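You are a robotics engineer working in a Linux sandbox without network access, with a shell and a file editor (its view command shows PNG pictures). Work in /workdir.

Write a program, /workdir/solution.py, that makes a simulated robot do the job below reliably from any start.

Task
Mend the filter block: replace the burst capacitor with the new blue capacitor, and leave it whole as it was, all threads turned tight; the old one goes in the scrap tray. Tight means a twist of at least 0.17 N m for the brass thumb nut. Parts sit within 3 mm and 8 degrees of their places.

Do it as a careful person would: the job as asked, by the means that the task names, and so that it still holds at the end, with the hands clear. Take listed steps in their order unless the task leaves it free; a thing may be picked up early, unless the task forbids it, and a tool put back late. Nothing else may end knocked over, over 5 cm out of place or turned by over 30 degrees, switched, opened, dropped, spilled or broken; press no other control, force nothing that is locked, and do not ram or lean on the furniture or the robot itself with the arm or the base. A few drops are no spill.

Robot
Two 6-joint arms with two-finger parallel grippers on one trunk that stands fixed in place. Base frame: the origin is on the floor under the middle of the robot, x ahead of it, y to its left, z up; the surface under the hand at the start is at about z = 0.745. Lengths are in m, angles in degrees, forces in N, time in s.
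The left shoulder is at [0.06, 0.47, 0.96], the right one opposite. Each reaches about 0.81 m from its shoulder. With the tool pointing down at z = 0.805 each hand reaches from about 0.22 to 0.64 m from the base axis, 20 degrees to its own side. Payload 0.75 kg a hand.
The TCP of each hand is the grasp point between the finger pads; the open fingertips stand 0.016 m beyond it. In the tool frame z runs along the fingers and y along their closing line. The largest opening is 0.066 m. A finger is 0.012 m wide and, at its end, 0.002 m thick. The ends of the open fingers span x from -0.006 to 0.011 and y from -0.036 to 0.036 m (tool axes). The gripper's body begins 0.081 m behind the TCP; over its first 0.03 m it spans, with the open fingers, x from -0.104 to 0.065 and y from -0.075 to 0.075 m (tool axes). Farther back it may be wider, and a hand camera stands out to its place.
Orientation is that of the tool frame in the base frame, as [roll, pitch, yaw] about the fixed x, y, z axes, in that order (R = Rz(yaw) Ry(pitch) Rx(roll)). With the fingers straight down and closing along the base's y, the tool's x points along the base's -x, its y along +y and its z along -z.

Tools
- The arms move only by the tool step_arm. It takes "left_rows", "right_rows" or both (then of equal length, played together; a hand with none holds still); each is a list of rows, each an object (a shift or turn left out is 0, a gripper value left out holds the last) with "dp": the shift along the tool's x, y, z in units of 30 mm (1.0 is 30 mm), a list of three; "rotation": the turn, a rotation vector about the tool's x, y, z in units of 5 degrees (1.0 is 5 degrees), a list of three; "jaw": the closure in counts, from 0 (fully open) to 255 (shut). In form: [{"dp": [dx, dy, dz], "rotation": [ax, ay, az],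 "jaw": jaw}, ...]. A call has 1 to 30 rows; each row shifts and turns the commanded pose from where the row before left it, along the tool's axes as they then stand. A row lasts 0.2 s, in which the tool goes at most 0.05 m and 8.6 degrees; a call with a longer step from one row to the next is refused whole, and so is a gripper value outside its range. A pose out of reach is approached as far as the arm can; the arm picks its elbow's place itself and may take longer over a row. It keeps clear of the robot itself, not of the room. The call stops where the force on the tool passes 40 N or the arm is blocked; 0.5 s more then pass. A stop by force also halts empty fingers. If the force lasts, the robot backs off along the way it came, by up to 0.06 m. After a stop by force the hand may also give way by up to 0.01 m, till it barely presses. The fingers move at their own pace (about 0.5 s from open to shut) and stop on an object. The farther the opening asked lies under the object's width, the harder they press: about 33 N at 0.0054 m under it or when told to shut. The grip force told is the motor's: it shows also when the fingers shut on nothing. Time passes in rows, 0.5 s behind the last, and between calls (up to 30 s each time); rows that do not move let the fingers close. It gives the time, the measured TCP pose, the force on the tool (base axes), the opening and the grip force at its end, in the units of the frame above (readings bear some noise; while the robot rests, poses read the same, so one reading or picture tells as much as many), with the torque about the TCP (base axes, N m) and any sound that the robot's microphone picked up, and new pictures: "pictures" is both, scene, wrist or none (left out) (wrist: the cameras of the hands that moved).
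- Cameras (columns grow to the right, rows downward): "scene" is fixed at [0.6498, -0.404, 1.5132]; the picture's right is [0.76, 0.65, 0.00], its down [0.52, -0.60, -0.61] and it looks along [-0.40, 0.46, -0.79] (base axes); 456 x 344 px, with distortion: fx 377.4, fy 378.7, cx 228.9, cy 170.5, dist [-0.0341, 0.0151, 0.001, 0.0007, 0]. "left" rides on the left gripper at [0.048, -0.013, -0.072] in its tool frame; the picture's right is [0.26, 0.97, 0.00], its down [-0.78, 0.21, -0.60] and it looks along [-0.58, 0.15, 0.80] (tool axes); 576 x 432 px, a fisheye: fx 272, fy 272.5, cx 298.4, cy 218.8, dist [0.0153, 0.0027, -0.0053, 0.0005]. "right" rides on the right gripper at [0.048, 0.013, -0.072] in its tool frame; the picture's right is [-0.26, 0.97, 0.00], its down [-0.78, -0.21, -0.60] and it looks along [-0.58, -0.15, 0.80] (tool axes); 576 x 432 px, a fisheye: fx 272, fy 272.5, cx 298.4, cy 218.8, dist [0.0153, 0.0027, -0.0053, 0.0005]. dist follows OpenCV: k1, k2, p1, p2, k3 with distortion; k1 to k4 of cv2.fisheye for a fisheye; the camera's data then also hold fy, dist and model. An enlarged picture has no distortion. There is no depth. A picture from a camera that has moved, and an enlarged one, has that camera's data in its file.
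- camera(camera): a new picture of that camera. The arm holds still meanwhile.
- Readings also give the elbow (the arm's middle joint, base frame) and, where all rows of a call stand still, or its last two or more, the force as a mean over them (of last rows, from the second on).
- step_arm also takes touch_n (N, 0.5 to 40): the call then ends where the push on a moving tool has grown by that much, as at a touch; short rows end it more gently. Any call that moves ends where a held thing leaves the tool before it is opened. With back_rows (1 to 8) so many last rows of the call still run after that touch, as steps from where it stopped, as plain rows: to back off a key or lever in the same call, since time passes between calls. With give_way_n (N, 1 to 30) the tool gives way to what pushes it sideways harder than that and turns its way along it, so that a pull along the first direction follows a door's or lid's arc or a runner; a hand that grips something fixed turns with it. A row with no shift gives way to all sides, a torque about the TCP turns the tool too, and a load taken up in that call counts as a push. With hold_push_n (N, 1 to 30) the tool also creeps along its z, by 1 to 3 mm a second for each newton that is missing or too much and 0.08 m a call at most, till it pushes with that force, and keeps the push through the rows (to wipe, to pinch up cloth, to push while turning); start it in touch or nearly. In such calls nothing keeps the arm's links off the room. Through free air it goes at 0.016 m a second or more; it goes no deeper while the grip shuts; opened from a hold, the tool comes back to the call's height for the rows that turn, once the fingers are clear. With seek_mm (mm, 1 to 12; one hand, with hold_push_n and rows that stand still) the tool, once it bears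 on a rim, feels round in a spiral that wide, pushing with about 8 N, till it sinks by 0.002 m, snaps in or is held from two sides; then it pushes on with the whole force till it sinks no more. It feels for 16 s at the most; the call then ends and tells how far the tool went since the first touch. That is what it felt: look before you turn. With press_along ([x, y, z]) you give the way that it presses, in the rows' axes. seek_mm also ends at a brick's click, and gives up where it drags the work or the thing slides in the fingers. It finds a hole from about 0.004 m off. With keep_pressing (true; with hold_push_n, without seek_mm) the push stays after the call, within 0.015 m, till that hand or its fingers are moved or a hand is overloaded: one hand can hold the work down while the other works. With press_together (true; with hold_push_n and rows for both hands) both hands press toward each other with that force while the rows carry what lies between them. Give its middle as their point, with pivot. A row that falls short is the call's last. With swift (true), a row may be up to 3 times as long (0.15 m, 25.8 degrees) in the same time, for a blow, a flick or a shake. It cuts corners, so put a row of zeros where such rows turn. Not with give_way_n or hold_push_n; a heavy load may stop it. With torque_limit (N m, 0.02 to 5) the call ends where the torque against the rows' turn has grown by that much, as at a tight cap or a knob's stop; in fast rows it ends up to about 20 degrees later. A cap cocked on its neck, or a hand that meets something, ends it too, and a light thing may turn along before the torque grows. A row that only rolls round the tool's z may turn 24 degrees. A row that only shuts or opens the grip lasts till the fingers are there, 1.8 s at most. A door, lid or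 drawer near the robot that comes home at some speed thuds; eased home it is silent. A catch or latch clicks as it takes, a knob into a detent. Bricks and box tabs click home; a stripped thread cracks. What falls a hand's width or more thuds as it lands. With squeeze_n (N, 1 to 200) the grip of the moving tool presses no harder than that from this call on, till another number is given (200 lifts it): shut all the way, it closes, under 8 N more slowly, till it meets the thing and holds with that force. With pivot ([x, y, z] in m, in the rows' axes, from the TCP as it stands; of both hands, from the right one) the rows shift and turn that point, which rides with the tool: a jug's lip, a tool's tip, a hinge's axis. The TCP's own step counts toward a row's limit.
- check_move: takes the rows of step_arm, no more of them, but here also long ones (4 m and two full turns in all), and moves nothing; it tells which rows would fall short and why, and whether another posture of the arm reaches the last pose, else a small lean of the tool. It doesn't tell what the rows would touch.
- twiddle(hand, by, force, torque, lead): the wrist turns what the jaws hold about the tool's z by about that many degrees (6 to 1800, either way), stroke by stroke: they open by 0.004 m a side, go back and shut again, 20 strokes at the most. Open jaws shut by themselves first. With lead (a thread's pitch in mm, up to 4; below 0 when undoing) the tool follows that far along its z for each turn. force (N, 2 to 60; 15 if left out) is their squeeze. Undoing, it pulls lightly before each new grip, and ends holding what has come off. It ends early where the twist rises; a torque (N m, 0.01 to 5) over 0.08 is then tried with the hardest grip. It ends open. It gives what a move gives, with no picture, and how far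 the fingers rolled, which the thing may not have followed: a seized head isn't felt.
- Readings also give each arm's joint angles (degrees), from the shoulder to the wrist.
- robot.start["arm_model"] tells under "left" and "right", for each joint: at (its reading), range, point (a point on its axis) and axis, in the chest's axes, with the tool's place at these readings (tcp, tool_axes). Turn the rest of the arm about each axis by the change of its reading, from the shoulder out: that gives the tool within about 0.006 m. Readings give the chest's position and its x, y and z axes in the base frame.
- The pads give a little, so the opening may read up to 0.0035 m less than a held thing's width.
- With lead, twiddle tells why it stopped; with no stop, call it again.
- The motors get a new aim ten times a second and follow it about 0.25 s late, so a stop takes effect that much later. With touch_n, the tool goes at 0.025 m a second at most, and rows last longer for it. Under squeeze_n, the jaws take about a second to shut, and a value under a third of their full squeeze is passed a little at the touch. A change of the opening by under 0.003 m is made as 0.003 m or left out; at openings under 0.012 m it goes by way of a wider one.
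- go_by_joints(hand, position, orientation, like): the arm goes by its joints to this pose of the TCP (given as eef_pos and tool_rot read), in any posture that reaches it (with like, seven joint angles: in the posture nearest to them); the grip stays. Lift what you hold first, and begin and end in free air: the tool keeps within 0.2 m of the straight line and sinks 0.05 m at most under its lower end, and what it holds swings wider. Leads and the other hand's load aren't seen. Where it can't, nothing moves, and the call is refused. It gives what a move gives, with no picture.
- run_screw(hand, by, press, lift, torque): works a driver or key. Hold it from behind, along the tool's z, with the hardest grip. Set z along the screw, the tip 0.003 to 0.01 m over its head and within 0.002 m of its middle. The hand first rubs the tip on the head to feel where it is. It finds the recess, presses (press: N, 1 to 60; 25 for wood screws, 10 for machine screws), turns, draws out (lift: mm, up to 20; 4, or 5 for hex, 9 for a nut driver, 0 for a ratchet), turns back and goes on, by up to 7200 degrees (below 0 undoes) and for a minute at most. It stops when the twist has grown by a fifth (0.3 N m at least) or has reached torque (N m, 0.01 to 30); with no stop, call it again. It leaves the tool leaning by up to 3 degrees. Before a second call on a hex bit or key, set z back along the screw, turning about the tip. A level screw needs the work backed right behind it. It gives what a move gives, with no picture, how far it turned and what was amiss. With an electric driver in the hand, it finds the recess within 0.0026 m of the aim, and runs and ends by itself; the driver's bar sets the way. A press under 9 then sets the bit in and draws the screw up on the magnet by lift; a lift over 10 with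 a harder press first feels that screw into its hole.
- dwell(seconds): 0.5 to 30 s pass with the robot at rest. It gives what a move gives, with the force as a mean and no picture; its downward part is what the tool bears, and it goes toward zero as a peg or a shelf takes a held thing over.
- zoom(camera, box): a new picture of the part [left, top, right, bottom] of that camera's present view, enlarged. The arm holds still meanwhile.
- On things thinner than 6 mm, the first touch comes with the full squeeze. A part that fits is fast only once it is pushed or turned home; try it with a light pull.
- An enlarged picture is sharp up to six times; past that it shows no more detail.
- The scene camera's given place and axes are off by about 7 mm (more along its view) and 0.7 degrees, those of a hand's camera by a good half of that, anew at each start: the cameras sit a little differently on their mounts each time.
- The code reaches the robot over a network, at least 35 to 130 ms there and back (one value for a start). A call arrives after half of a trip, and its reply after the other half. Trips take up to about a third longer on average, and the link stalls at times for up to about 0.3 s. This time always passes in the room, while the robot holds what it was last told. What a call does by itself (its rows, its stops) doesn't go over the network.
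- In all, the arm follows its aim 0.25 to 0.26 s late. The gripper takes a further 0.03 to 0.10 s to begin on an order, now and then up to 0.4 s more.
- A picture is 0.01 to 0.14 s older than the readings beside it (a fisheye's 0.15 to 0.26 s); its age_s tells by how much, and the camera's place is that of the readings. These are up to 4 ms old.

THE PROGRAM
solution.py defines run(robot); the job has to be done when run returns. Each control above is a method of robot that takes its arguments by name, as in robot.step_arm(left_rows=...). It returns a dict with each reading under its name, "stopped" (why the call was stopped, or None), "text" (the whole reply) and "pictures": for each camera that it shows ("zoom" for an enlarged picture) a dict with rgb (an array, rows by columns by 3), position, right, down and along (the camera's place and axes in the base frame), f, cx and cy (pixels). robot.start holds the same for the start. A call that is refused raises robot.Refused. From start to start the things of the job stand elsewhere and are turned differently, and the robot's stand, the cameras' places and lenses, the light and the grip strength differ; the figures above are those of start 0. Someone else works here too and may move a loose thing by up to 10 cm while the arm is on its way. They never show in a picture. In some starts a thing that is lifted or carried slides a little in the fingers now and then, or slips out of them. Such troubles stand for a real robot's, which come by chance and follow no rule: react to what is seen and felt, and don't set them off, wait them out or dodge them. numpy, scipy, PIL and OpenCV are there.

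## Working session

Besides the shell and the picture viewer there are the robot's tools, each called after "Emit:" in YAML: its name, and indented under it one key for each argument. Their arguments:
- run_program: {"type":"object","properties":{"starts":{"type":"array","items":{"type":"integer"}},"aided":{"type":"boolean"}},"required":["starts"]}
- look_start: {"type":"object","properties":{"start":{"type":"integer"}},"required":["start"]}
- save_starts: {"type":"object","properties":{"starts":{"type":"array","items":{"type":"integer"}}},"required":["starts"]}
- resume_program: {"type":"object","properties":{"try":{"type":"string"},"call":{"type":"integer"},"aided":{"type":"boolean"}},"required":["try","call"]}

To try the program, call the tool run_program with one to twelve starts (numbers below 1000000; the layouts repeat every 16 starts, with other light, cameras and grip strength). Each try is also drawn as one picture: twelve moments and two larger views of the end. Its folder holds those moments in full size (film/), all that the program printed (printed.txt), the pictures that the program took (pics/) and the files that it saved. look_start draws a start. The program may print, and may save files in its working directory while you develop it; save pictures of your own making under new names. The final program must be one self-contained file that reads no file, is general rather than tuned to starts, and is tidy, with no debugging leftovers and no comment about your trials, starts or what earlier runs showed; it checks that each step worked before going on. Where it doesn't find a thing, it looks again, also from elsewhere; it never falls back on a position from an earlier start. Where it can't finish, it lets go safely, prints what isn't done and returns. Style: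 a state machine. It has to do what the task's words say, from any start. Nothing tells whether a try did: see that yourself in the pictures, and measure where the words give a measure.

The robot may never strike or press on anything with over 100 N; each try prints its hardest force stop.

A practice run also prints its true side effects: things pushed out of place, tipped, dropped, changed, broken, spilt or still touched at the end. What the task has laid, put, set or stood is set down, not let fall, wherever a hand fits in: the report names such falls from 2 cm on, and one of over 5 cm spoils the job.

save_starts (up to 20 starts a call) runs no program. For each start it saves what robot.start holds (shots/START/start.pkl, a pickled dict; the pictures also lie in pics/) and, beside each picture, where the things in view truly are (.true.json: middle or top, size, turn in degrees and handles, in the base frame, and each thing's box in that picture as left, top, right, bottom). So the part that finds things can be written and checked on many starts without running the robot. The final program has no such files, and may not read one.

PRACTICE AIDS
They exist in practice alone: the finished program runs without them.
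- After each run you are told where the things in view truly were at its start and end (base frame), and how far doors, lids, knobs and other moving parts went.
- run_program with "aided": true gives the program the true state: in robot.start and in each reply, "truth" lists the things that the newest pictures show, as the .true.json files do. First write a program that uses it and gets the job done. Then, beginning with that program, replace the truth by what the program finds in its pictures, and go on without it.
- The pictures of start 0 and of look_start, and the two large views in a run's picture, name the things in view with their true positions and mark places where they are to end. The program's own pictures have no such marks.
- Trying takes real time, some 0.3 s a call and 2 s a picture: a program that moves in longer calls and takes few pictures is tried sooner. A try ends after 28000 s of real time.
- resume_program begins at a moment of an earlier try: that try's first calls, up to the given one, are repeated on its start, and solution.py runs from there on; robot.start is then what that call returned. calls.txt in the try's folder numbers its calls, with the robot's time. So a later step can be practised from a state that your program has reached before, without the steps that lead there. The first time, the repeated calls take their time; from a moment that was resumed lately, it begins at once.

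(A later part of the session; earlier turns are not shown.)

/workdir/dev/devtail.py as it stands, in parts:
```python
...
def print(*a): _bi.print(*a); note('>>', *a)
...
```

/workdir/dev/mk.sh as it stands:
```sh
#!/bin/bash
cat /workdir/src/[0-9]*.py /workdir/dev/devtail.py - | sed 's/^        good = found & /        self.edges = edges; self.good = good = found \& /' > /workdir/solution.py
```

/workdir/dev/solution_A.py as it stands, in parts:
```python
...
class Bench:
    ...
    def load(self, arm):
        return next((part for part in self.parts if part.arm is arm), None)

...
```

Emit:
run_program:
  starts: [200,201,202,203,204,205,206,207,208,209,210,211]

```text
start 200: the program ran to its end; ended at 709 s after 379 calls; force stops 0; side effects: none; picture: runs/051_start200/film.png
truly, at the start (base frame, m): grey filter cover middle [0.375, 0.03, 0.8], turned -90.0 degrees; blue capacitor middle [0.293, 0.071, 0.768], turned -38.0 degrees; brass thumb nut middle [0.375, 0.094, 0.823], turned -90.0 degrees; brass thumb nut middle [0.375, -0.034, 0.823], turned -90.0 degrees; scrap tray top [0.398, -0.195, 0.761], turned -90.0 degrees; scrap tray middle [0.398, -0.195, 0.769], turned -90.0 degrees; filter block middle [0.403, 0.03, 0.793], turned -90.0 degrees; filter board middle [0.388, 0.03, 0.761], turned -90.0 degrees; speaker plug middle [0.528, -0.17, 0.752], turned -177.0 degrees; dummy load middle [0.607, -0.09, 0.781], turned -90.0 degrees; blackened fuse middle [0.537, 0.215, 0.779], turned -90.0 degrees; glass fuse middle [0.537, 0.26, 0.779], turned -90.0 degrees; spare preamp valve middle [0.585, 0.245, 0.798], turned -90.0 degrees; speaker lead middle [0.574, -0.315, 0.748]
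truly, at the end (base frame, m): grey filter cover middle [0.374, 0.028, 0.8], turned -89.0 degrees; brass thumb nut middle [0.374, 0.093, 0.823], turned 126.0 degrees; brass thumb nut middle [0.374, -0.035, 0.823], turned 156.0 degrees; burst capacitor middle [0.418, -0.208, 0.772], turned -60.0 degrees; scrap tray top [0.398, -0.196, 0.761], turned -90.0 degrees; scrap tray middle [0.398, -0.196, 0.769], turned -90.0 degrees; spare rectifier valve middle [0.58, 0.36, 0.815], turned -90.0 degrees; blackened fuse middle [0.537, 0.215, 0.779], turned -90.0 degrees; valve rack middle [0.565, 0.3, 0.756], turned -90.0 degrees; spare preamp valve middle [0.585, 0.245, 0.798], turned -90.0 degrees; speaker lead middle [0.574, -0.315, 0.748]; speaker plug middle [0.528, -0.17, 0.752], turned -177.0 degrees; filter block middle [0.402, 0.029, 0.793], turned -90.0 degrees; filter board middle [0.388, 0.029, 0.761], turned -90.0 degrees; amplifier cord middle [0.661, -0.328, 0.768]
truly, parts that move: test button slides from 0 (shut) to 2 (open) mm: -0 at the start, -0 to -0 on the way, -0 at the end; bench outlet switch turns from -12 (shut) to 12 (open) degrees: -12 at the start, -12 to -12 on the way, -12 at the end; valve type knob turns from -50 (shut) to 100 (open) degrees: -0 at the start, -0 to -0 on the way, -0 at the end; valve tester switch turns from -12 (shut) to 12 (open) degrees: -12 at the start, -12 to -12 on the way, -12 at the end

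start 201: the program ran to its end; ended at 688 s after 378 calls; force stops 0; side effects: none; picture: runs/051_start201/film.png
truly, at the start (base frame, m): grey filter cover middle [0.425, 0.18, 0.8], turned -90.0 degrees; blue capacitor middle [0.344, 0.121, 0.768], turned -176.0 degrees; brass thumb nut middle [0.425, 0.244, 0.823], turned -90.0 degrees; brass thumb nut middle [0.425, 0.116, 0.823], turned -90.0 degrees; scrap tray top [0.448, -0.045, 0.761], turned -90.0 degrees; scrap tray middle [0.448, -0.045, 0.769], turned -90.0 degrees; filter block middle [0.453, 0.18, 0.793], turned -90.0 degrees; filter board middle [0.438, 0.18, 0.761], turned -90.0 degrees; blackened fuse middle [0.587, 0.365, 0.779], turned -90.0 degrees; speaker plug middle [0.578, -0.02, 0.752], turned -177.0 degrees; glass fuse middle [0.587, 0.41, 0.779], turned -90.0 degrees; spare preamp valve middle [0.635, 0.395, 0.798], turned -90.0 degrees; dummy load middle [0.658, 0.06, 0.781], turned -90.0 degrees; valve rack middle [0.615, 0.45, 0.756], turned -90.0 degrees; speaker lead middle [0.624, -0.165, 0.748]; spare rectifier valve middle [0.63, 0.51, 0.815], turned -90.0 degrees
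truly, at the end (base frame, m): grey filter cover middle [0.424, 0.18, 0.8], turned -90.0 degrees; brass thumb nut middle [0.425, 0.244, 0.823], turned 157.0 degrees; brass thumb nut middle [0.425, 0.116, 0.823], turned 157.0 degrees; burst capacitor middle [0.422, -0.03, 0.772], turned -151.0 degrees; scrap tray top [0.448, -0.045, 0.761], turned -90.0 degrees; filter block middle [0.453, 0.179, 0.793], turned -90.0 degrees; filter board middle [0.438, 0.18, 0.761], turned -90.0 degrees; blackened fuse middle [0.587, 0.365, 0.779], turned -90.0 degrees; glass fuse middle [0.587, 0.41, 0.779], turned -90.0 degrees; spare preamp valve middle [0.635, 0.395, 0.798], turned -90.0 degrees; spare rectifier valve middle [0.63, 0.51, 0.815], turned -90.0 degrees; valve rack middle [0.615, 0.45, 0.756], turned -90.0 degrees; rectifier retainer middle [0.673, -0.488, 0.857], turned to -0.0 degrees (shut 0.0, open 14.0); fuse cap middle [0.644, -0.6, 0.896], turned -91.0 degrees; scrap tray middle [0.448, -0.045, 0.769], turned -90.0 degrees; left power valve retainer middle [0.672, -0.554, 0.857], turned to -0.0 degrees (shut 0.0, open 14.0)
truly, parts that move: test button slides from 0 (shut) to 2 (open) mm: -0 at the start, -0 to -0 on the way, -0 at the end; valve type knob turns from -50 (shut) to 100 (open) degrees: -0 at the start, -0 to -0 on the way, -0 at the end; bench outlet switch turns from -12 (shut) to 12 (open) degrees: -12 at the start, -12 to -12 on the way, -12 at the end; rectifier retainer turns from 0 (shut) to 14 (open) degrees: -0 at the start, -0 to -0 on the way, -0 at the end; left power valve retainer turns from 0 (shut) to 14 (open) degrees: -0 at the start, -0 to -0 on the way, -0 at the end

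start 202: the program ran to its end; ended at 680 s after 369 calls; force stops 0; side effects: none; picture: runs/051_start202/film.png
truly, at the start (base frame, m): grey filter cover middle [0.425, 0.13, 0.8], turned -90.0 degrees; blue capacitor middle [0.411, 0.295, 0.768], turned -63.0 degrees; brass thumb nut middle [0.425, 0.194, 0.823], turned -90.0 degrees; brass thumb nut middle [0.425, 0.066, 0.823], turned -90.0 degrees; scrap tray top [0.448, -0.095, 0.761], turned -90.0 degrees; scrap tray middle [0.448, -0.095, 0.769], turned -90.0 degrees; filter block middle [0.453, 0.13, 0.793], turned -90.0 degrees; filter board middle [0.438, 0.13, 0.761], turned -90.0 degrees; speaker plug middle [0.578, -0.07, 0.752], turned -177.0 degrees; dummy load middle [0.658, 0.01, 0.781], turned -90.0 degrees; blackened fuse middle [0.587, 0.315, 0.779], turned -90.0 degrees; speaker lead middle [0.624, -0.215, 0.748]; glass fuse middle [0.587, 0.36, 0.779], turned -90.0 degrees; spare preamp valve middle [0.635, 0.345, 0.798], turned -90.0 degrees
truly, at the end (base frame, m): grey filter cover middle [0.425, 0.13, 0.8], turned -90.0 degrees; brass thumb nut middle [0.425, 0.194, 0.823], turned 157.0 degrees; brass thumb nut middle [0.424, 0.066, 0.823], turned 125.0 degrees; burst capacitor middle [0.418, -0.082, 0.772], turned -149.0 degrees; scrap tray top [0.448, -0.095, 0.761], turned -90.0 degrees; glass fuse middle [0.587, 0.36, 0.779], turned -90.0 degrees; blackened fuse middle [0.587, 0.315, 0.779], turned -90.0 degrees; filter block middle [0.453, 0.13, 0.793], turned -90.0 degrees; filter board middle [0.438, 0.13, 0.761], turned -90.0 degrees; scrap tray middle [0.448, -0.095, 0.769], turned -90.0 degrees; spare preamp valve middle [0.635, 0.345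, 0.798], turned -90.0 degrees; valve rack middle [0.615, 0.4, 0.756], turned -90.0 degrees; rectifier retainer middle [0.673, -0.537, 0.857], turned to -0.0 degrees (shut 0.0, open 14.0); speaker lead middle [0.624, -0.215, 0.748]
truly, parts that move: test button slides from 0 (shut) to 2 (open) mm: -0 at the start, -0 to -0 on the way, -0 at the end; valve type knob turns from -50 (shut) to 100 (open) degrees: -0 at the start, -0 to -0 on the way, -0 at the end; bench outlet switch turns from -12 (shut) to 12 (open) degrees: -12 at the start, -12 to -12 on the way, -12 at the end; rectifier retainer turns from 0 (shut) to 14 (open) degrees: -0 at the start, -0 to -0 on the way, -0 at the end

start 203: the program ran to its end; ended at 690 s after 375 calls; force stops 0; side effects: none; picture: runs/051_start203/film.png
truly, at the start (base frame, m): grey filter cover middle [0.375, 0.08, 0.8], turned -90.0 degrees; blue capacitor middle [0.294, 0.128, 0.768], turned 177.0 degrees; brass thumb nut middle [0.375, 0.144, 0.823], turned -90.0 degrees; brass thumb nut middle [0.375, 0.016, 0.823], turned -90.0 degrees; scrap tray top [0.398, -0.145, 0.761], turned -90.0 degrees; scrap tray middle [0.398, -0.145, 0.769], turned -90.0 degrees; filter block middle [0.403, 0.08, 0.793], turned -90.0 degrees; filter board middle [0.388, 0.08, 0.761], turned -90.0 degrees; speaker plug middle [0.528, -0.12, 0.752], turned -177.0 degrees; dummy load middle [0.607, -0.04, 0.781], turned -90.0 degrees; speaker lead middle [0.574, -0.265, 0.748]; spare preamp valve middle [0.585, 0.295, 0.798], turned -90.0 degrees
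truly, at the end (base frame, m): grey filter cover middle [0.375, 0.078, 0.8], turned -90.0 degrees; brass thumb nut middle [0.375, 0.143, 0.823], turned 131.0 degrees; brass thumb nut middle [0.374, 0.015, 0.823], turned 126.0 degrees; burst capacitor middle [0.417, -0.16, 0.772], turned 120.0 degrees; scrap tray top [0.398, -0.145, 0.761], turned -90.0 degrees; scrap tray middle [0.398, -0.145, 0.769], turned -90.0 degrees; spare power valve middle [0.58, 0.47, 0.817], turned -90.0 degrees; valve rack middle [0.565, 0.35, 0.756], turned -90.0 degrees; spare preamp valve middle [0.585, 0.295, 0.798], turned -90.0 degrees; speaker lead middle [0.574, -0.265, 0.748]; filter block middle [0.403, 0.079, 0.793], turned -90.0 degrees; filter board middle [0.388, 0.08, 0.761], turned -90.0 degrees; rectifier retainer middle [0.623, -0.588, 0.857], turned to -0.0 degrees (shut 0.0, open 14.0); speaker plug middle [0.528, -0.12, 0.752], turned -177.0 degrees; glass beaker middle [0.63, 0.555, 0.8], turned -90.0 degrees; rectifier valve middle [0.637, -0.597, 0.833], turned -91.0 degrees
truly, parts that move: test button slides from 0 (shut) to 2 (open) mm: -0 at the start, -0 to -0 on the way, -0 at the end; valve type knob turns from -50 (shut) to 100 (open) degrees: -0 at the start, -0 to -0 on the way, -0 at the end; bench outlet switch turns from -12 (shut) to 12 (open) degrees: -12 at the start, -12 to -12 on the way, -12 at the end; rectifier retainer turns from 0 (shut) to 14 (open) degrees: -0 at the start, -0 to -0 on the way, -0 at the end

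start 204: the program ran to its end; ended at 720 s after 399 calls; force stops 0; side effects: none; picture: runs/051_start204/film.png
truly, at the start (base frame, m): grey filter cover middle [0.375, -0.02, 0.8], turned -90.0 degrees; blue capacitor middle [0.339, 0.173, 0.768], turned 1.0 degrees; brass thumb nut middle [0.375, 0.044, 0.823], turned -90.0 degrees; brass thumb nut middle [0.375, -0.084, 0.823], turned -90.0 degrees; scrap tray top [0.398, -0.245, 0.761], turned -90.0 degrees; scrap tray middle [0.398, -0.245, 0.769], turned -90.0 degrees; filter block middle [0.403, -0.02, 0.793], turned -90.0 degrees; filter board middle [0.388, -0.02, 0.761], turned -90.0 degrees; speaker plug middle [0.528, -0.22, 0.752], turned -177.0 degrees; dummy load middle [0.608, -0.14, 0.781], turned -90.0 degrees; speaker lead middle [0.574, -0.365, 0.748]; spare preamp valve middle [0.585, 0.195, 0.798], turned -90.0 degrees
truly, at the end (base frame, m): grey filter cover middle [0.374, -0.02, 0.8], turned -90.0 degrees; brass thumb nut middle [0.374, 0.044, 0.823], turned 125.0 degrees; brass thumb nut middle [0.374, -0.084, 0.823], turned -168.0 degrees; burst capacitor middle [0.418, -0.261, 0.772], turned -60.0 degrees; scrap tray top [0.398, -0.245, 0.761], turned -90.0 degrees; scrap tray middle [0.398, -0.245, 0.769], turned -90.0 degrees; spare rectifier valve middle [0.58, 0.31, 0.815], turned -90.0 degrees; glass fuse middle [0.537, 0.21, 0.779], turned -90.0 degrees; speaker lead middle [0.574, -0.365, 0.748]; valve rack middle [0.565, 0.25, 0.756], turned -90.0 degrees; speaker plug middle [0.528, -0.22, 0.752], turned -177.0 degrees; blackened fuse middle [0.537, 0.165, 0.779], turned -90.0 degrees; spare preamp valve middle [0.585, 0.195, 0.798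], turned -90.0 degrees; amplifier cord middle [0.661, -0.378, 0.768]; paint brush middle [0.57, 0.64, 0.753], turned -82.0 degrees; filter block middle [0.402, -0.02, 0.793], turned -90.0 degrees
truly, parts that move: test button slides from 0 (shut) to 2 (open) mm: -0 at the start, -0 to -0 on the way, -0 at the end; valve type knob turns from -50 (shut) to 100 (open) degrees: -0 at the start, -0 to -0 on the way, -0 at the end; bench outlet switch turns from -12 (shut) to 12 (open) degrees: -12 at the start, -12 to -12 on the way, -12 at the end; valve tester switch turns from -12 (shut) to 12 (open) degrees: -12 at the start, -12 to -12 on the way, -12 at the end
seat_nut: the right hand was stopped: stopped in row 5 (right hand): the held thing left the tool; the commanded pose is now the measured one

start 205: the program ran to its end; ended at 416 s after 193 calls; force stops 0; side effects: none; picture: runs/051_start205/film.png
truly, at the start (base frame, m): grey filter cover middle [0.425, 0.03, 0.8], turned -90.0 degrees; blue capacitor middle [0.347, 0.036, 0.768], turned -103.0 degrees; brass thumb nut middle [0.425, 0.094, 0.823], turned -90.0 degrees; brass thumb nut middle [0.425, -0.034, 0.823], turned -90.0 degrees; scrap tray top [0.448, -0.195, 0.761], turned -90.0 degrees; filter block middle [0.453, 0.03, 0.793], turned -90.0 degrees; filter board middle [0.438, 0.03, 0.761], turned -90.0 degrees; spare preamp valve middle [0.635, 0.245, 0.798], turned -90.0 degrees; scrap tray middle [0.448, -0.195, 0.769], turned -90.0 degrees; spare rectifier valve middle [0.63, 0.36, 0.815], turned -90.0 degrees; valve rack middle [0.615, 0.3, 0.756], turned -90.0 degrees; spare power valve middle [0.63, 0.42, 0.817], turned -90.0 degrees
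truly, at the end (base frame, m): grey filter cover middle [0.525, 0.255, 0.775], turned -90.0 degrees; blue capacitor middle [0.424, 0.068, 0.797], turned -90.0 degrees; blue capacitor middle [0.347, 0.036, 0.768], turned -103.0 degrees; blue capacitor middle [0.424, -0.008, 0.797], turned -90.0 degrees; brass thumb nut middle [0.461, 0.26, 0.762], turned 173.0 degrees; brass thumb nut middle [0.432, -0.113, 0.762], turned 174.0 degrees; burst capacitor middle [0.424, 0.03, 0.797], turned -90.0 degrees; scrap tray top [0.448, -0.195, 0.761], turned -90.0 degrees; scrap tray middle [0.448, -0.195, 0.769], turned -90.0 degrees; spare rectifier valve middle [0.63, 0.36, 0.815], turned -90.0 degrees; glass fuse middle [0.587, 0.26, 0.779], turned -90.0 degrees; blackened fuse middle [0.587, 0.215, 0.779], turned -90.0 degrees; valve rack middle [0.615, 0.3, 0.756], turned -90.0 degrees; speaker lead middle [0.624, -0.315, 0.748]; speaker plug middle [0.578, -0.17, 0.752], turned -177.0 degrees; spare preamp valve middle [0.635, 0.245, 0.798], turned -90.0 degrees
truly, parts that move: test button slides from 0 (shut) to 2 (open) mm: -0 at the start, -0 to -0 on the way, -0 at the end; valve type knob turns from -50 (shut) to 100 (open) degrees: -0 at the start, -0 to -0 on the way, -0 at the end; bench outlet switch turns from -12 (shut) to 12 (open) degrees: -12 at the start, -12 to -12 on the way, -12 at the end
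put_aside: the cover did not come to rest where it should
put_aside: the cover did not come to rest where it should
put_aside: neither hand can take the cover where it has to go
put_aside: the cover did not come to rest where it should
put_aside: the cover did not come to rest where it should
put_aside: neither hand can take the cover where it has to go
put_aside: the cover did not come to rest where it should
put_aside: the cover did not come to rest where it should
Not done: the burst capacitor is not in the scrap tray
Not done: the new capacitor is not in its clips
Not done: the cover is not on the block
Not done: the left nut is not tight
Not done: the right nut is not tight

start 206: the program ran to its end; ended at 1014 s after 555 calls; force stops 0; side effects: none; picture: runs/051_start206/film.png
truly, at the start (base frame, m): grey filter cover middle [0.425, 0.03, 0.8], turned -90.0 degrees; blue capacitor middle [0.404, 0.181, 0.768], turned -11.0 degrees; brass thumb nut middle [0.425, 0.094, 0.823], turned -90.0 degrees; brass thumb nut middle [0.425, -0.034, 0.823], turned -90.0 degrees; scrap tray top [0.448, -0.195, 0.761], turned -90.0 degrees; scrap tray middle [0.448, -0.195, 0.769], turned -90.0 degrees; filter block middle [0.453, 0.03, 0.793], turned -90.0 degrees; filter board middle [0.438, 0.03, 0.761], turned -90.0 degrees; spare preamp valve middle [0.635, 0.245, 0.798], turned -90.0 degrees; spare rectifier valve middle [0.63, 0.36, 0.815], turned -90.0 degrees; valve rack middle [0.615, 0.3, 0.756], turned -90.0 degrees; speaker plug middle [0.578, -0.17, 0.752], turned -177.0 degrees; spare power valve middle [0.63, 0.42, 0.817], turned -90.0 degrees; dummy load middle [0.658, -0.09, 0.781], turned -90.0 degrees
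truly, at the end (base frame, m): grey filter cover middle [0.425, 0.03, 0.8], turned -90.0 degrees; brass thumb nut middle [0.424, 0.093, 0.823], turned -10.0 degrees; brass thumb nut middle [0.425, -0.035, 0.823], turned 156.0 degrees; burst capacitor middle [0.466, -0.212, 0.772], turned 120.0 degrees; scrap tray top [0.448, -0.195, 0.761], turned -90.0 degrees; scrap tray middle [0.448, -0.195, 0.769], turned -90.0 degrees; spare power valve middle [0.63, 0.42, 0.817], turned -90.0 degrees; spare rectifier valve middle [0.63, 0.36, 0.815], turned -90.0 degrees; glass fuse middle [0.587, 0.26, 0.779], turned -90.0 degrees; blackened fuse middle [0.587, 0.215, 0.779], turned -90.0 degrees; valve rack middle [0.615, 0.3, 0.756], turned -90.0 degrees; speaker lead middle [0.624, -0.315, 0.748]; spare preamp valve middle [0.635, 0.245, 0.798], turned -90.0 degrees; speaker plug middle [0.578, -0.17, 0.752], turned -177.0 degrees; glass beaker middle [0.68, 0.505, 0.8], turned -90.0 degrees; filter block middle [0.453, 0.029, 0.793], turned -90.0 degrees
truly, parts that move: test button slides from 0 (shut) to 2 (open) mm: -0 at the start, -0 to -0 on the way, -0 at the end; valve type knob turns from -50 (shut) to 100 (open) degrees: -0 at the start, -0 to -0 on the way, -0 at the end; bench outlet switch turns from -12 (shut) to 12 (open) degrees: -12 at the start, -12 to -12 on the way, -12 at the end
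put_aside: the left hand was stopped: stopped in row 20 (left hand): the held thing left the tool; the commanded pose is now the measured one
tighten_nut: the left nut does not get tight
seat_nut: the left nut is upside down

start 207: the program ran to its end; ended at 700 s after 373 calls; force stops 0; side effects: none; picture: runs/051_start207/film.png
truly, at the start (base frame, m): grey filter cover middle [0.325, 0.03, 0.8], turned -90.0 degrees; blue capacitor middle [0.399, 0.248, 0.768], turned -138.0 degrees; brass thumb nut middle [0.325, 0.094, 0.823], turned -90.0 degrees; brass thumb nut middle [0.325, -0.034, 0.823], turned -90.0 degrees; scrap tray top [0.348, -0.195, 0.761], turned -90.0 degrees; blackened fuse middle [0.487, 0.215, 0.779], turned -90.0 degrees; spare preamp valve middle [0.535, 0.245, 0.798], turned -90.0 degrees; spare rectifier valve middle [0.53, 0.36, 0.815], turned -90.0 degrees; valve rack middle [0.515, 0.3, 0.756], turned -90.0 degrees; spare power valve middle [0.53, 0.42, 0.817], turned -90.0 degrees; filter block middle [0.353, 0.03, 0.793], turned -90.0 degrees; test button middle [0.667, 0.205, 0.822], slid to -0.0 (shut 0.0, open 0.002); valve type knob middle [0.661, 0.32, 0.829], turned to -0.0 degrees (shut -50.0, open 100.0); filter board middle [0.338, 0.03, 0.761], turned -90.0 degrees; scrap tray middle [0.348, -0.195, 0.769], turned -90.0 degrees; valve tester switch middle [0.664, 0.4, 0.823], turned to -12.0 degrees (shut -12.0, open 12.0)
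truly, at the end (base frame, m): grey filter cover middle [0.325, 0.03, 0.8], turned -90.0 degrees; brass thumb nut middle [0.324, 0.093, 0.823], turned 169.0 degrees; brass thumb nut middle [0.324, -0.035, 0.823], turned 113.0 degrees; burst capacitor middle [0.369, -0.209, 0.772], turned -60.0 degrees; scrap tray top [0.348, -0.195, 0.761], turned -90.0 degrees; spare rectifier valve middle [0.53, 0.36, 0.815], turned -90.0 degrees; scrap tray middle [0.348, -0.195, 0.769], turned -90.0 degrees; valve rack middle [0.515, 0.3, 0.756], turned -90.0 degrees; blackened fuse middle [0.487, 0.215, 0.779], turned -90.0 degrees; speaker lead middle [0.524, -0.315, 0.748]; speaker plug middle [0.478, -0.17, 0.752], turned -177.0 degrees; amplifier cord middle [0.611, -0.328, 0.768]; filter block middle [0.352, 0.029, 0.793], turned -90.0 degrees; filter board middle [0.338, 0.03, 0.761], turned -90.0 degrees; insulated screwdriver middle [0.678, -0.485, 0.755], turned 103.0 degrees; paint brush middle [0.52, 0.69, 0.753], turned -82.0 degrees
truly, parts that move: test button slides from 0 (shut) to 2 (open) mm: -0 at the start, -0 to -0 on the way, -0 at the end; valve type knob turns from -50 (shut) to 100 (open) degrees: -0 at the start, -0 to -0 on the way, -0 at the end; valve tester switch turns from -12 (shut) to 12 (open) degrees: -12 at the start, -12 to -12 on the way, -12 at the end; bench outlet switch turns from -12 (shut) to 12 (open) degrees: -12 at the start, -12 to -12 on the way, -12 at the end; rectifier retainer turns from 0 (shut) to 14 (open) degrees: -0 at the start, -0 to -0 on the way, -0 at the end

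start 208: the program ran to its end; ended at 713 s after 389 calls; force stops 0; side effects: none; picture: runs/051_start208/film.png
truly, at the start (base frame, m): grey filter cover middle [0.375, 0.03, 0.8], turned -90.0 degrees; blue capacitor middle [0.472, 0.245, 0.768], turned 171.0 degrees; brass thumb nut middle [0.375, 0.094, 0.823], turned -90.0 degrees; brass thumb nut middle [0.375, -0.034, 0.823], turned -90.0 degrees; scrap tray top [0.398, -0.195, 0.761], turned -90.0 degrees; scrap tray middle [0.398, -0.195, 0.769], turned -90.0 degrees; filter block middle [0.403, 0.03, 0.793], turned -90.0 degrees; filter board middle [0.388, 0.03, 0.761], turned -90.0 degrees; speaker plug middle [0.528, -0.17, 0.752], turned -177.0 degrees; dummy load middle [0.607, -0.09, 0.781], turned -90.0 degrees; speaker lead middle [0.574, -0.315, 0.748]; spare preamp valve middle [0.585, 0.245, 0.798], turned -90.0 degrees; spare rectifier valve middle [0.58, 0.36, 0.815], turned -90.0 degrees; valve rack middle [0.565, 0.3, 0.756], turned -90.0 degrees; amplifier plug middle [0.705, 0.022, 0.793], turned -90.0 degrees; amplifier cord middle [0.661, -0.328, 0.768]
truly, at the end (base frame, m): grey filter cover middle [0.374, 0.029, 0.8], turned -90.0 degrees; brass thumb nut middle [0.374, 0.093, 0.823], turned 128.0 degrees; brass thumb nut middle [0.374, -0.035, 0.823], turned 154.0 degrees; burst capacitor middle [0.416, -0.204, 0.772], turned -60.0 degrees; scrap tray top [0.398, -0.195, 0.761], turned -90.0 degrees; scrap tray middle [0.398, -0.195, 0.769], turned -90.0 degrees; spare power valve middle [0.58, 0.42, 0.817], turned -90.0 degrees; spare rectifier valve middle [0.58, 0.36, 0.815], turned -90.0 degrees; blackened fuse middle [0.537, 0.215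, 0.779], turned -90.0 degrees; valve rack middle [0.565, 0.3, 0.756], turned -90.0 degrees; spare preamp valve middle [0.585, 0.245, 0.798], turned -90.0 degrees; speaker lead middle [0.574, -0.315, 0.748]; speaker plug middle [0.528, -0.17, 0.752], turned -177.0 degrees; filter block middle [0.402, 0.029, 0.793], turned -90.0 degrees; amplifier cord middle [0.661, -0.328, 0.768]; filter board middle [0.388, 0.03, 0.761], turned -90.0 degrees
truly, parts that move: test button slides from 0 (shut) to 2 (open) mm: -0 at the start, -0 to -0 on the way, -0 at the end; valve type knob turns from -50 (shut) to 100 (open) degrees: -0 at the start, -0 to -0 on the way, -0 at the end; bench outlet switch turns from -12 (shut) to 12 (open) degrees: -12 at the start, -12 to -12 on the way, -12 at the end; valve tester switch turns from -12 (shut) to 12 (open) degrees: -12 at the start, -12 to -12 on the way, -12 at the end
seat_cover: the left hand was stopped: stopped in row 4 (left hand): the held thing left the tool; the commanded pose is now the measured one

start 209: the program ran to its end; ended at 654 s after 373 calls; force stops 0; side effects: none; picture: runs/051_start209/film.png
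truly, at the start (base frame, m): grey filter cover middle [0.475, 0.13, 0.8], turned -90.0 degrees; blue capacitor middle [0.514, 0.366, 0.768], turned -54.0 degrees; brass thumb nut middle [0.475, 0.194, 0.823], turned -90.0 degrees; brass thumb nut middle [0.475, 0.066, 0.823], turned -90.0 degrees; scrap tray top [0.498, -0.095, 0.761], turned -90.0 degrees; scrap tray middle [0.498, -0.095, 0.769], turned -90.0 degrees; filter block middle [0.503, 0.13, 0.793], turned -90.0 degrees; glass fuse middle [0.637, 0.36, 0.779], turned -90.0 degrees; blackened fuse middle [0.637, 0.315, 0.779], turned -90.0 degrees; filter board middle [0.488, 0.13, 0.761], turned -90.0 degrees; spare preamp valve middle [0.685, 0.345, 0.798], turned -90.0 degrees; spare rectifier valve middle [0.68, 0.46, 0.815], turned -90.0 degrees; valve rack middle [0.665, 0.4, 0.756], turned -90.0 degrees; speaker plug middle [0.628, -0.07, 0.752], turned -177.0 degrees; spare power valve middle [0.68, 0.52, 0.817], turned -90.0 degrees; dummy load middle [0.708, 0.01, 0.781], turned -90.0 degrees
truly, at the end (base frame, m): grey filter cover middle [0.475, 0.13, 0.8], turned -90.0 degrees; brass thumb nut middle [0.474, 0.193, 0.823], turned 157.0 degrees; brass thumb nut middle [0.475, 0.065, 0.823], turned 140.0 degrees; burst capacitor middle [0.476, -0.078, 0.772], turned -150.0 degrees; scrap tray top [0.498, -0.095, 0.761], turned -90.0 degrees; filter block middle [0.503, 0.129, 0.793], turned -90.0 degrees; filter board middle [0.488, 0.13, 0.761], turned -90.0 degrees; glass fuse middle [0.637, 0.36, 0.779], turned -90.0 degrees; blackened fuse middle [0.637, 0.315, 0.779], turned -90.0 degrees; scrap tray middle [0.498, -0.095, 0.769], turned -90.0 degrees; spare rectifier valve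 middle [0.68, 0.46, 0.815], turned -90.0 degrees; valve rack middle [0.665, 0.4, 0.756], turned -90.0 degrees; spare preamp valve middle [0.685, 0.345, 0.798], turned -90.0 degrees
truly, parts that move: test button slides from 0 (shut) to 2 (open) mm: -0 at the start, -0 to -0 on the way, -0 at the end; valve type knob turns from -50 (shut) to 100 (open) degrees: -0 at the start, -0 to -0 on the way, -0 at the end; bench outlet switch turns from -12 (shut) to 12 (open) degrees: -12 at the start, -12 to -12 on the way, -12 at the end; valve tester switch turns from -12 (shut) to 12 (open) degrees: -12 at the start, -12 to -12 on the way, -12 at the end

start 210: the program ran to its end; ended at 800 s after 407 calls; force stops 0; side effects: none; picture: runs/051_start210/film.png
truly, at the start (base frame, m): grey filter cover middle [0.375, 0.03, 0.8], turned -90.0 degrees; blue capacitor middle [0.387, 0.226, 0.768], turned -55.0 degrees; brass thumb nut middle [0.375, 0.094, 0.823], turned -90.0 degrees; brass thumb nut middle [0.375, -0.034, 0.823], turned -90.0 degrees; scrap tray top [0.398, -0.195, 0.761], turned -90.0 degrees; filter block middle [0.403, 0.03, 0.793], turned -90.0 degrees; scrap tray middle [0.398, -0.195, 0.769], turned -90.0 degrees; filter board middle [0.388, 0.03, 0.761], turned -90.0 degrees; spare preamp valve middle [0.585, 0.245, 0.798], turned -90.0 degrees; speaker plug middle [0.528, -0.17, 0.752], turned -177.0 degrees; spare rectifier valve middle [0.58, 0.36, 0.815], turned -90.0 degrees; valve rack middle [0.565, 0.3, 0.756], turned -90.0 degrees; dummy load middle [0.608, -0.09, 0.781], turned -90.0 degrees
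truly, at the end (base frame, m): grey filter cover middle [0.375, 0.028, 0.8], turned -90.0 degrees; brass thumb nut middle [0.374, 0.093, 0.823], turned 113.0 degrees; brass thumb nut middle [0.374, -0.035, 0.823], turned 140.0 degrees; burst capacitor middle [0.419, -0.208, 0.772], turned -60.0 degrees; scrap tray top [0.398, -0.196, 0.761], turned -90.0 degrees; scrap tray middle [0.398, -0.196, 0.769], turned -90.0 degrees; spare power valve middle [0.58, 0.42, 0.817], turned -90.0 degrees; spare rectifier valve middle [0.58, 0.36, 0.815], turned -90.0 degrees; blackened fuse middle [0.537, 0.215, 0.779], turned -90.0 degrees; valve rack middle [0.565, 0.3, 0.756], turned -90.0 degrees; speaker lead middle [0.574, -0.315, 0.748]; spare preamp valve middle [0.585, 0.245, 0.798], turned -90.0 degrees; speaker plug middle [0.528, -0.17, 0.752], turned -177.0 degrees; glass beaker middle [0.63, 0.505, 0.8], turned -90.0 degrees; filter block middle [0.402, 0.028, 0.793], turned -90.0 degrees; amplifier cord middle [0.661, -0.328, 0.768]
truly, parts that move: test button slides from 0 (shut) to 2 (open) mm: -0 at the start, -0 to -0 on the way, -0 at the end; valve type knob turns from -50 (shut) to 100 (open) degrees: -0 at the start, -0 to -0 on the way, -0 at the end; bench outlet switch turns from -12 (shut) to 12 (open) degrees: -12 at the start, -12 to -12 on the way, -12 at the end

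start 211: the program ran to its end; ended at 782 s after 432 calls; force stops 0; side effects: none; picture: runs/051_start211/film.png
truly, at the start (base frame, m): grey filter cover middle [0.425, 0.08, 0.8], turned -90.0 degrees; blue capacitor middle [0.344, 0.152, 0.768], turned -86.0 degrees; brass thumb nut middle [0.425, 0.144, 0.823], turned -90.0 degrees; brass thumb nut middle [0.425, 0.016, 0.823], turned -90.0 degrees; scrap tray top [0.448, -0.145, 0.761], turned -90.0 degrees; filter block middle [0.453, 0.08, 0.793], turned -90.0 degrees; scrap tray middle [0.448, -0.145, 0.769], turned -90.0 degrees; filter board middle [0.438, 0.08, 0.761], turned -90.0 degrees; spare preamp valve middle [0.635, 0.295, 0.798], turned -90.0 degrees; spare rectifier valve middle [0.63, 0.41, 0.815], turned -90.0 degrees; valve rack middle [0.615, 0.35, 0.756], turned -90.0 degrees; speaker plug middle [0.578, -0.12, 0.752], turned -177.0 degrees; spare power valve middle [0.63, 0.47, 0.817], turned -90.0 degrees; test button middle [0.767, 0.255, 0.822], slid to -0.0 (shut 0.0, open 0.002); dummy load middle [0.658, -0.04, 0.781], turned -90.0 degrees; valve type knob middle [0.761, 0.37, 0.829], turned to -0.0 degrees (shut -50.0, open 100.0)
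truly, at the end (base frame, m): grey filter cover middle [0.424, 0.081, 0.8], turned -90.0 degrees; brass thumb nut middle [0.424, 0.145, 0.823], turned 159.0 degrees; brass thumb nut middle [0.424, 0.017, 0.823], turned 96.0 degrees; burst capacitor middle [0.419, -0.128, 0.772], turned -150.0 degrees; scrap tray top [0.448, -0.145, 0.761], turned -90.0 degrees; scrap tray middle [0.448, -0.145, 0.769], turned -90.0 degrees; spare rectifier valve middle [0.63, 0.41, 0.815], turned -90.0 degrees; valve rack middle [0.615, 0.35, 0.756], turned -90.0 degrees; spare preamp valve middle [0.635, 0.295, 0.798], turned -90.0 degrees; filter block middle [0.452, 0.081, 0.793], turned -90.0 degrees; filter board middle [0.438, 0.08, 0.761], turned -90.0 degrees; speaker lead middle [0.624, -0.265, 0.748]; rectifier retainer middle [0.673, -0.587, 0.857], turned to -0.0 degrees (shut 0.0, open 14.0)
truly, parts that move: test button slides from 0 (shut) to 2 (open) mm: -0 at the start, -0 to -0 on the way, -0 at the end; valve type knob turns from -50 (shut) to 100 (open) degrees: -0 at the start, -0 to -0 on the way, -0 at the end; bench outlet switch turns from -12 (shut) to 12 (open) degrees: -12 at the start, -12 to -12 on the way, -12 at the end; rectifier retainer turns from 0 (shut) to 14 (open) degrees: -0 at the start, -0 to -0 on the way, -0 at the end
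put_aside: the cover is not in the fingers
seat_nut: the left hand was stopped: stopped in row 5 (left hand): the held thing left the tool; the commanded pose is now the measured one
seat_nut: neither hand can take the left nut where it has to go
```

View /workdir/runs/051_start205/film.png

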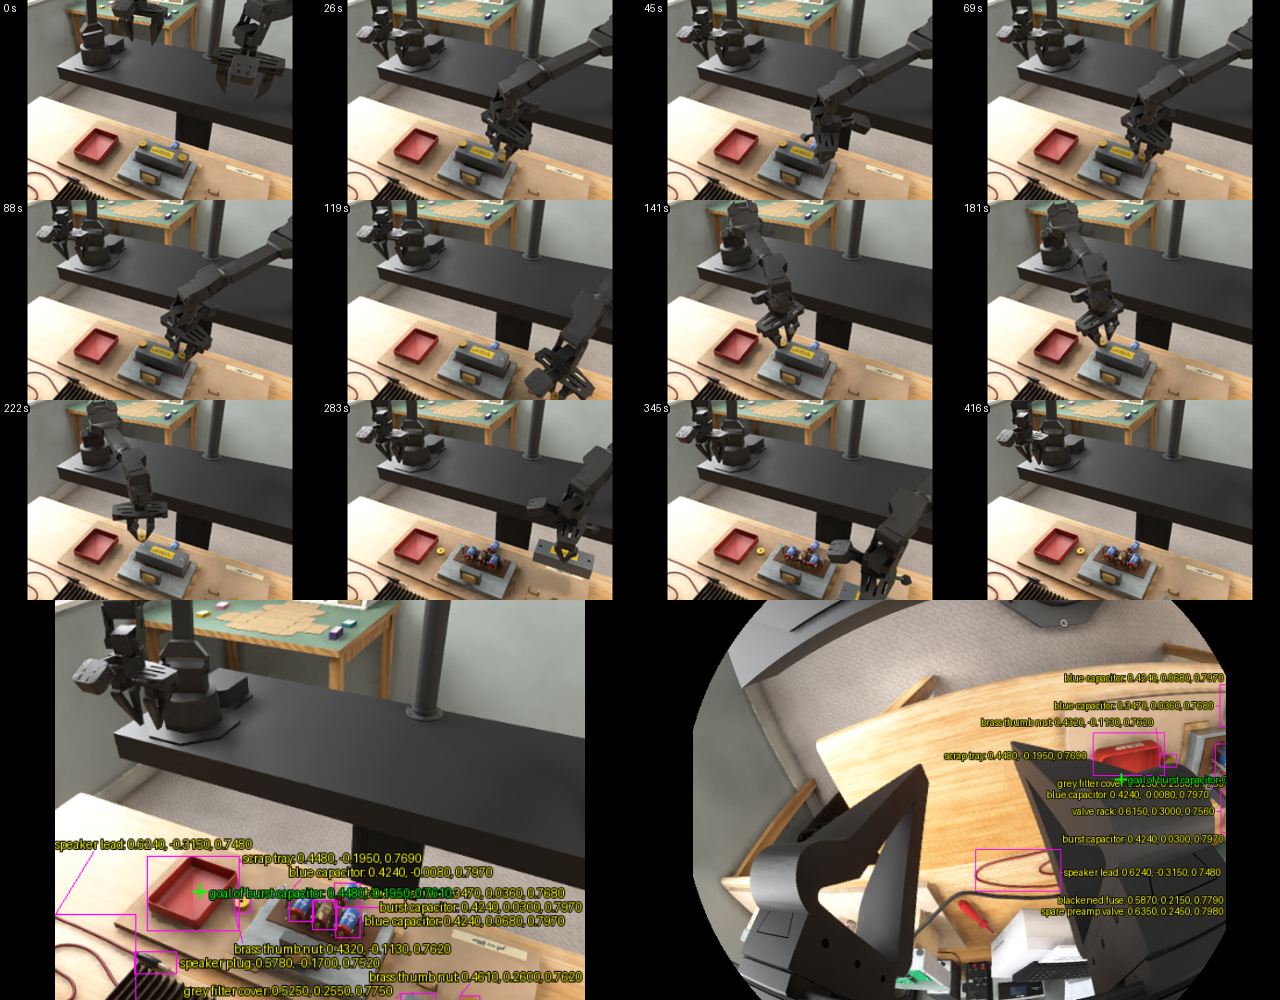

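```bash
cd /workdir; ls runs/051_start205 runs/051_start205/pics | head -80 | tr '\n' ' '; sed -n '95,200p' runs/051_start205/calls.txt | cut -c1-150 | head -50
```

```text
runs/051_start205: calls.txt film film.png pics printed.txt solution.py  runs/051_start205/pics: 000_left.json 000_left.png 000_right.json 000_right.png 000_scene.json 000_scene.png 004_zoom.json 004_zoom.png 005_left.json 005_left.png 009_zoom.json 009_zoom.png 010_right.json 010_right.png 014_left.json 014_left.png 016_left.json 016_left.png 072_left.json 072_left.png 073_zoom.json 073_zoom.png 083_right.json 083_right.png 085_right.json 085_right.png 133_right.json 133_right.png 134_zoom.json 134_zoom.png 144_left.json 144_left.png 147_left.json 147_left.png 149_left.json 149_left.png 159_left.json 159_left.png 160_zoom.json 160_zoom.png 170_left.json 170_left.png 171_zoom.json 171_zoom.png 182_left.json 182_left.png 183_zoom.json 183_zoom.png 193_left.json 193_left.png 194_zoom.json 194_zoom.png 206_left.json 206_left.png 207_zoom.json 207_zoom.png 217_left.json 217_left.png 218_zoom.json 218_zoom.png 95 196.0 s step_arm
96 197.0 s step_arm
97 200.4 s step_arm
98 201.3 s step_arm
99 207.9 s step_arm
100 210.5 s step_arm
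101 212.1 s step_arm
102 221.6 s step_arm
103 226.7 s step_arm
104 228.4 s step_arm
105 228.5 s camera
106 228.8 s zoom
107 230.0 s step_arm
108 231.2 s step_arm
109 233.7 s step_arm
110 234.7 s step_arm
111 236.3 s step_arm
112 237.5 s step_arm
113 240.6 s step_arm
114 244.2 s step_arm
115 244.3 s camera
116 252.9 s step_arm
117 253.0 s camera
118 254.3 s step_arm
119 254.4 s camera
120 255.6 s step_arm
121 256.8 s step_arm
122 259.0 s step_arm
123 260.7 s step_arm
124 264.1 s step_arm
125 265.1 s step_arm
126 268.3 s step_arm
127 270.1 s step_arm
128 270.2 s camera
129 270.5 s zoom
130 271.7 s step_arm
131 272.9 s step_arm
132 274.2 s step_arm
133 275.8 s dwell
134 279.0 s step_arm
135 283.0 s step_arm
136 285.3 s step_arm
137 287.1 s step_arm
138 287.2 s camera
139 287.4 s zoom
140 288.8 s step_arm
141 290.3 s step_arm
142 291.6 s step_arm
143 293.2 s dwell
144 296.4 s step_arm
```

```bash
cd /workdir; dev/mk.sh </dev/null
```

```text
(no output)
```

Emit:
run_program:
  starts: [205]
  aided: true

```text
start 205: the program ran to its end; ended at 753 s after 416 calls; force stops 0; side effects: none; picture: runs/052_start205/film.png
truly, at the start (base frame, m): grey filter cover middle [0.425, 0.03, 0.8], turned -90.0 degrees; blue capacitor middle [0.347, 0.036, 0.768], turned -103.0 degrees; brass thumb nut middle [0.425, 0.094, 0.823], turned -90.0 degrees; brass thumb nut middle [0.425, -0.034, 0.823], turned -90.0 degrees; scrap tray top [0.448, -0.195, 0.761], turned -90.0 degrees; filter block middle [0.453, 0.03, 0.793], turned -90.0 degrees; filter board middle [0.438, 0.03, 0.761], turned -90.0 degrees; spare preamp valve middle [0.635, 0.245, 0.798], turned -90.0 degrees; scrap tray middle [0.448, -0.195, 0.769], turned -90.0 degrees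; spare rectifier valve middle [0.63, 0.36, 0.815], turned -90.0 degrees; valve rack middle [0.615, 0.3, 0.756], turned -90.0 degrees; spare power valve middle [0.63, 0.42, 0.817], turned -90.0 degrees
truly, at the end (base frame, m): grey filter cover middle [0.424, 0.03, 0.8], turned -90.0 degrees; brass thumb nut middle [0.424, 0.093, 0.823], turned 129.0 degrees; brass thumb nut middle [0.424, -0.035, 0.823], turned 94.0 degrees; burst capacitor middle [0.468, -0.209, 0.772], turned 120.0 degrees; scrap tray top [0.448, -0.195, 0.761], turned -90.0 degrees; scrap tray middle [0.448, -0.195, 0.769], turned -90.0 degrees; spare rectifier valve middle [0.63, 0.36, 0.815], turned -90.0 degrees; glass fuse middle [0.587, 0.26, 0.779], turned -90.0 degrees; blackened fuse middle [0.587, 0.215, 0.779], turned -90.0 degrees; valve rack middle [0.615, 0.3, 0.756], turned -90.0 degrees; speaker lead middle [0.624, -0.315, 0.748]; spare preamp valve middle [0.635, 0.245, 0.798], turned -90.0 degrees; speaker plug middle [0.578, -0.17, 0.752], turned -177.0 degrees; filter block middle [0.452, 0.029, 0.793], turned -90.0 degrees; filter board middle [0.438, 0.03, 0.761], turned -90.0 degrees
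truly, parts that move: test button slides from 0 (shut) to 2 (open) mm: -0 at the start, -0 to -0 on the way, -0 at the end; valve type knob turns from -50 (shut) to 100 (open) degrees: -0 at the start, -0 to -0 on the way, -0 at the end; bench outlet switch turns from -12 (shut) to 12 (open) degrees: -12 at the start, -12 to -12 on the way, -12 at the end
put_aside: the right hand was stopped: stopped in row 1 (right hand): the held thing left the tool; the commanded pose is now the measured one
```

```bash
cd /workdir; cat dev/mont.py | head -20; python3 dev/mont.py 4 330 runs/051_start205/pics/{159_left,160_zoom,170_left,171_zoom,182_left,183_zoom,193_left,194_zoom}.png; for p in 149 159 170 182 193 206 217; do python3 -c "
import json;d=json.load(open('runs/051_start205/pics/${p}_left.json'));print($p,d['position'],d['along'])"; done; sed -n '145,200p' runs/051_start205/calls.txt | awk '{printf "%s:%s:%s ",$1,$2,substr($4,1,2)}'; echo; python3 dev/sum.py 052
```

```text
#!/usr/bin/env python3
import sys
from PIL import Image, ImageDraw
import os
# usage: mont.py cols cell files...
cols=int(sys.argv[1]); cell=int(sys.argv[2]); fs=sys.argv[3:]
ims=[Image.open(f).convert('RGB') for f in fs]
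ims=[i.resize((cell,int(i.height*cell/i.width)),Image.LANCZOS) for i in ims]
h=max(i.height for i in ims); rows=(len(ims)+cols-1)//cols
M=Image.new('RGB',(cols*cell,rows*h)); d=ImageDraw.Draw(M)
for k,(i,f) in enumerate(zip(ims,fs)):
    M.paste(i,((k%cols)*cell,(k//cols)*h)); d.text(((k%cols)*cell+3,(k//cols)*h+3),os.path.basename(f)[:-4],fill=(0,255,0))
M.save('/tmp/m.png')
149 [0.4106, 0.0759, 0.9135] [0.133, -0.5702, -0.8106]
159 [0.3693, 0.297, 0.8908] [0.1458, -0.5754, -0.8048]
170 [0.5153, 0.2973, 0.8905] [0.1314, -0.5907, -0.7961]
182 [0.3709, 0.2967, 0.89] [0.1247, -0.5777, -0.8066]
193 [0.5167, 0.2979, 0.8919] [0.1337, -0.5844, -0.8003]
206 [0.3713, 0.2975, 0.8889] [0.1259, -0.5794, -0.8053]
217 [0.514, 0.3031, 0.8928] [0.1366, -0.5882, -0.7971]
145:310.8:dw 146:314.8:st 147:317.0:st 148:318.8:st 149:318.9:ca 150:319.0:zo 151:320.4:st 152:321.7:st 153:323.1:st 154:324.7:dw 155:327.9:st 156:332.2:st 157:334.6:st 158:336.4:st 159:336.5:ca 160:336.7:zo 161:338.1:st 162:339.3:st 163:340.5:st 164:342.1:dw 165:345.3:st 166:359.8:dw 167:364.2:st 168:366.5:st 169:368.3:st 170:368.4:ca 171:368.5:zo 172:369.8:st 173:371.1:st 174:372.5:st 175:374.1:dw 176:377.3:st 177:381.9:st 178:384.3:st 179:386.2:st 180:386.2:ca 181:386.5:zo 182:387.8:st 183:389.1:st 184:390.4:st 185:392.0:dw 186:395.2:st 187:405.8:st 188:407.3:st 189:408.3:st 190:409.7:st 191:410.7:st 192:414.5:st 193:415.7:st 
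052_start205 t=753 real 1520 cpu 56 gr0 un8 pa51 un60 pa105 r107 un112 pa123 pa132 i156 so159 ct180 sn183 sc213 sn244 tn271 sn321 tn352 f413
   STOP@107 
   !! t=234 put_aside: the right hand was stopped: stopped in row 1 (right hand): the held thing left the tool; the commanded pose is now the measured one
   unseen:#176 seek@235(8s)
```

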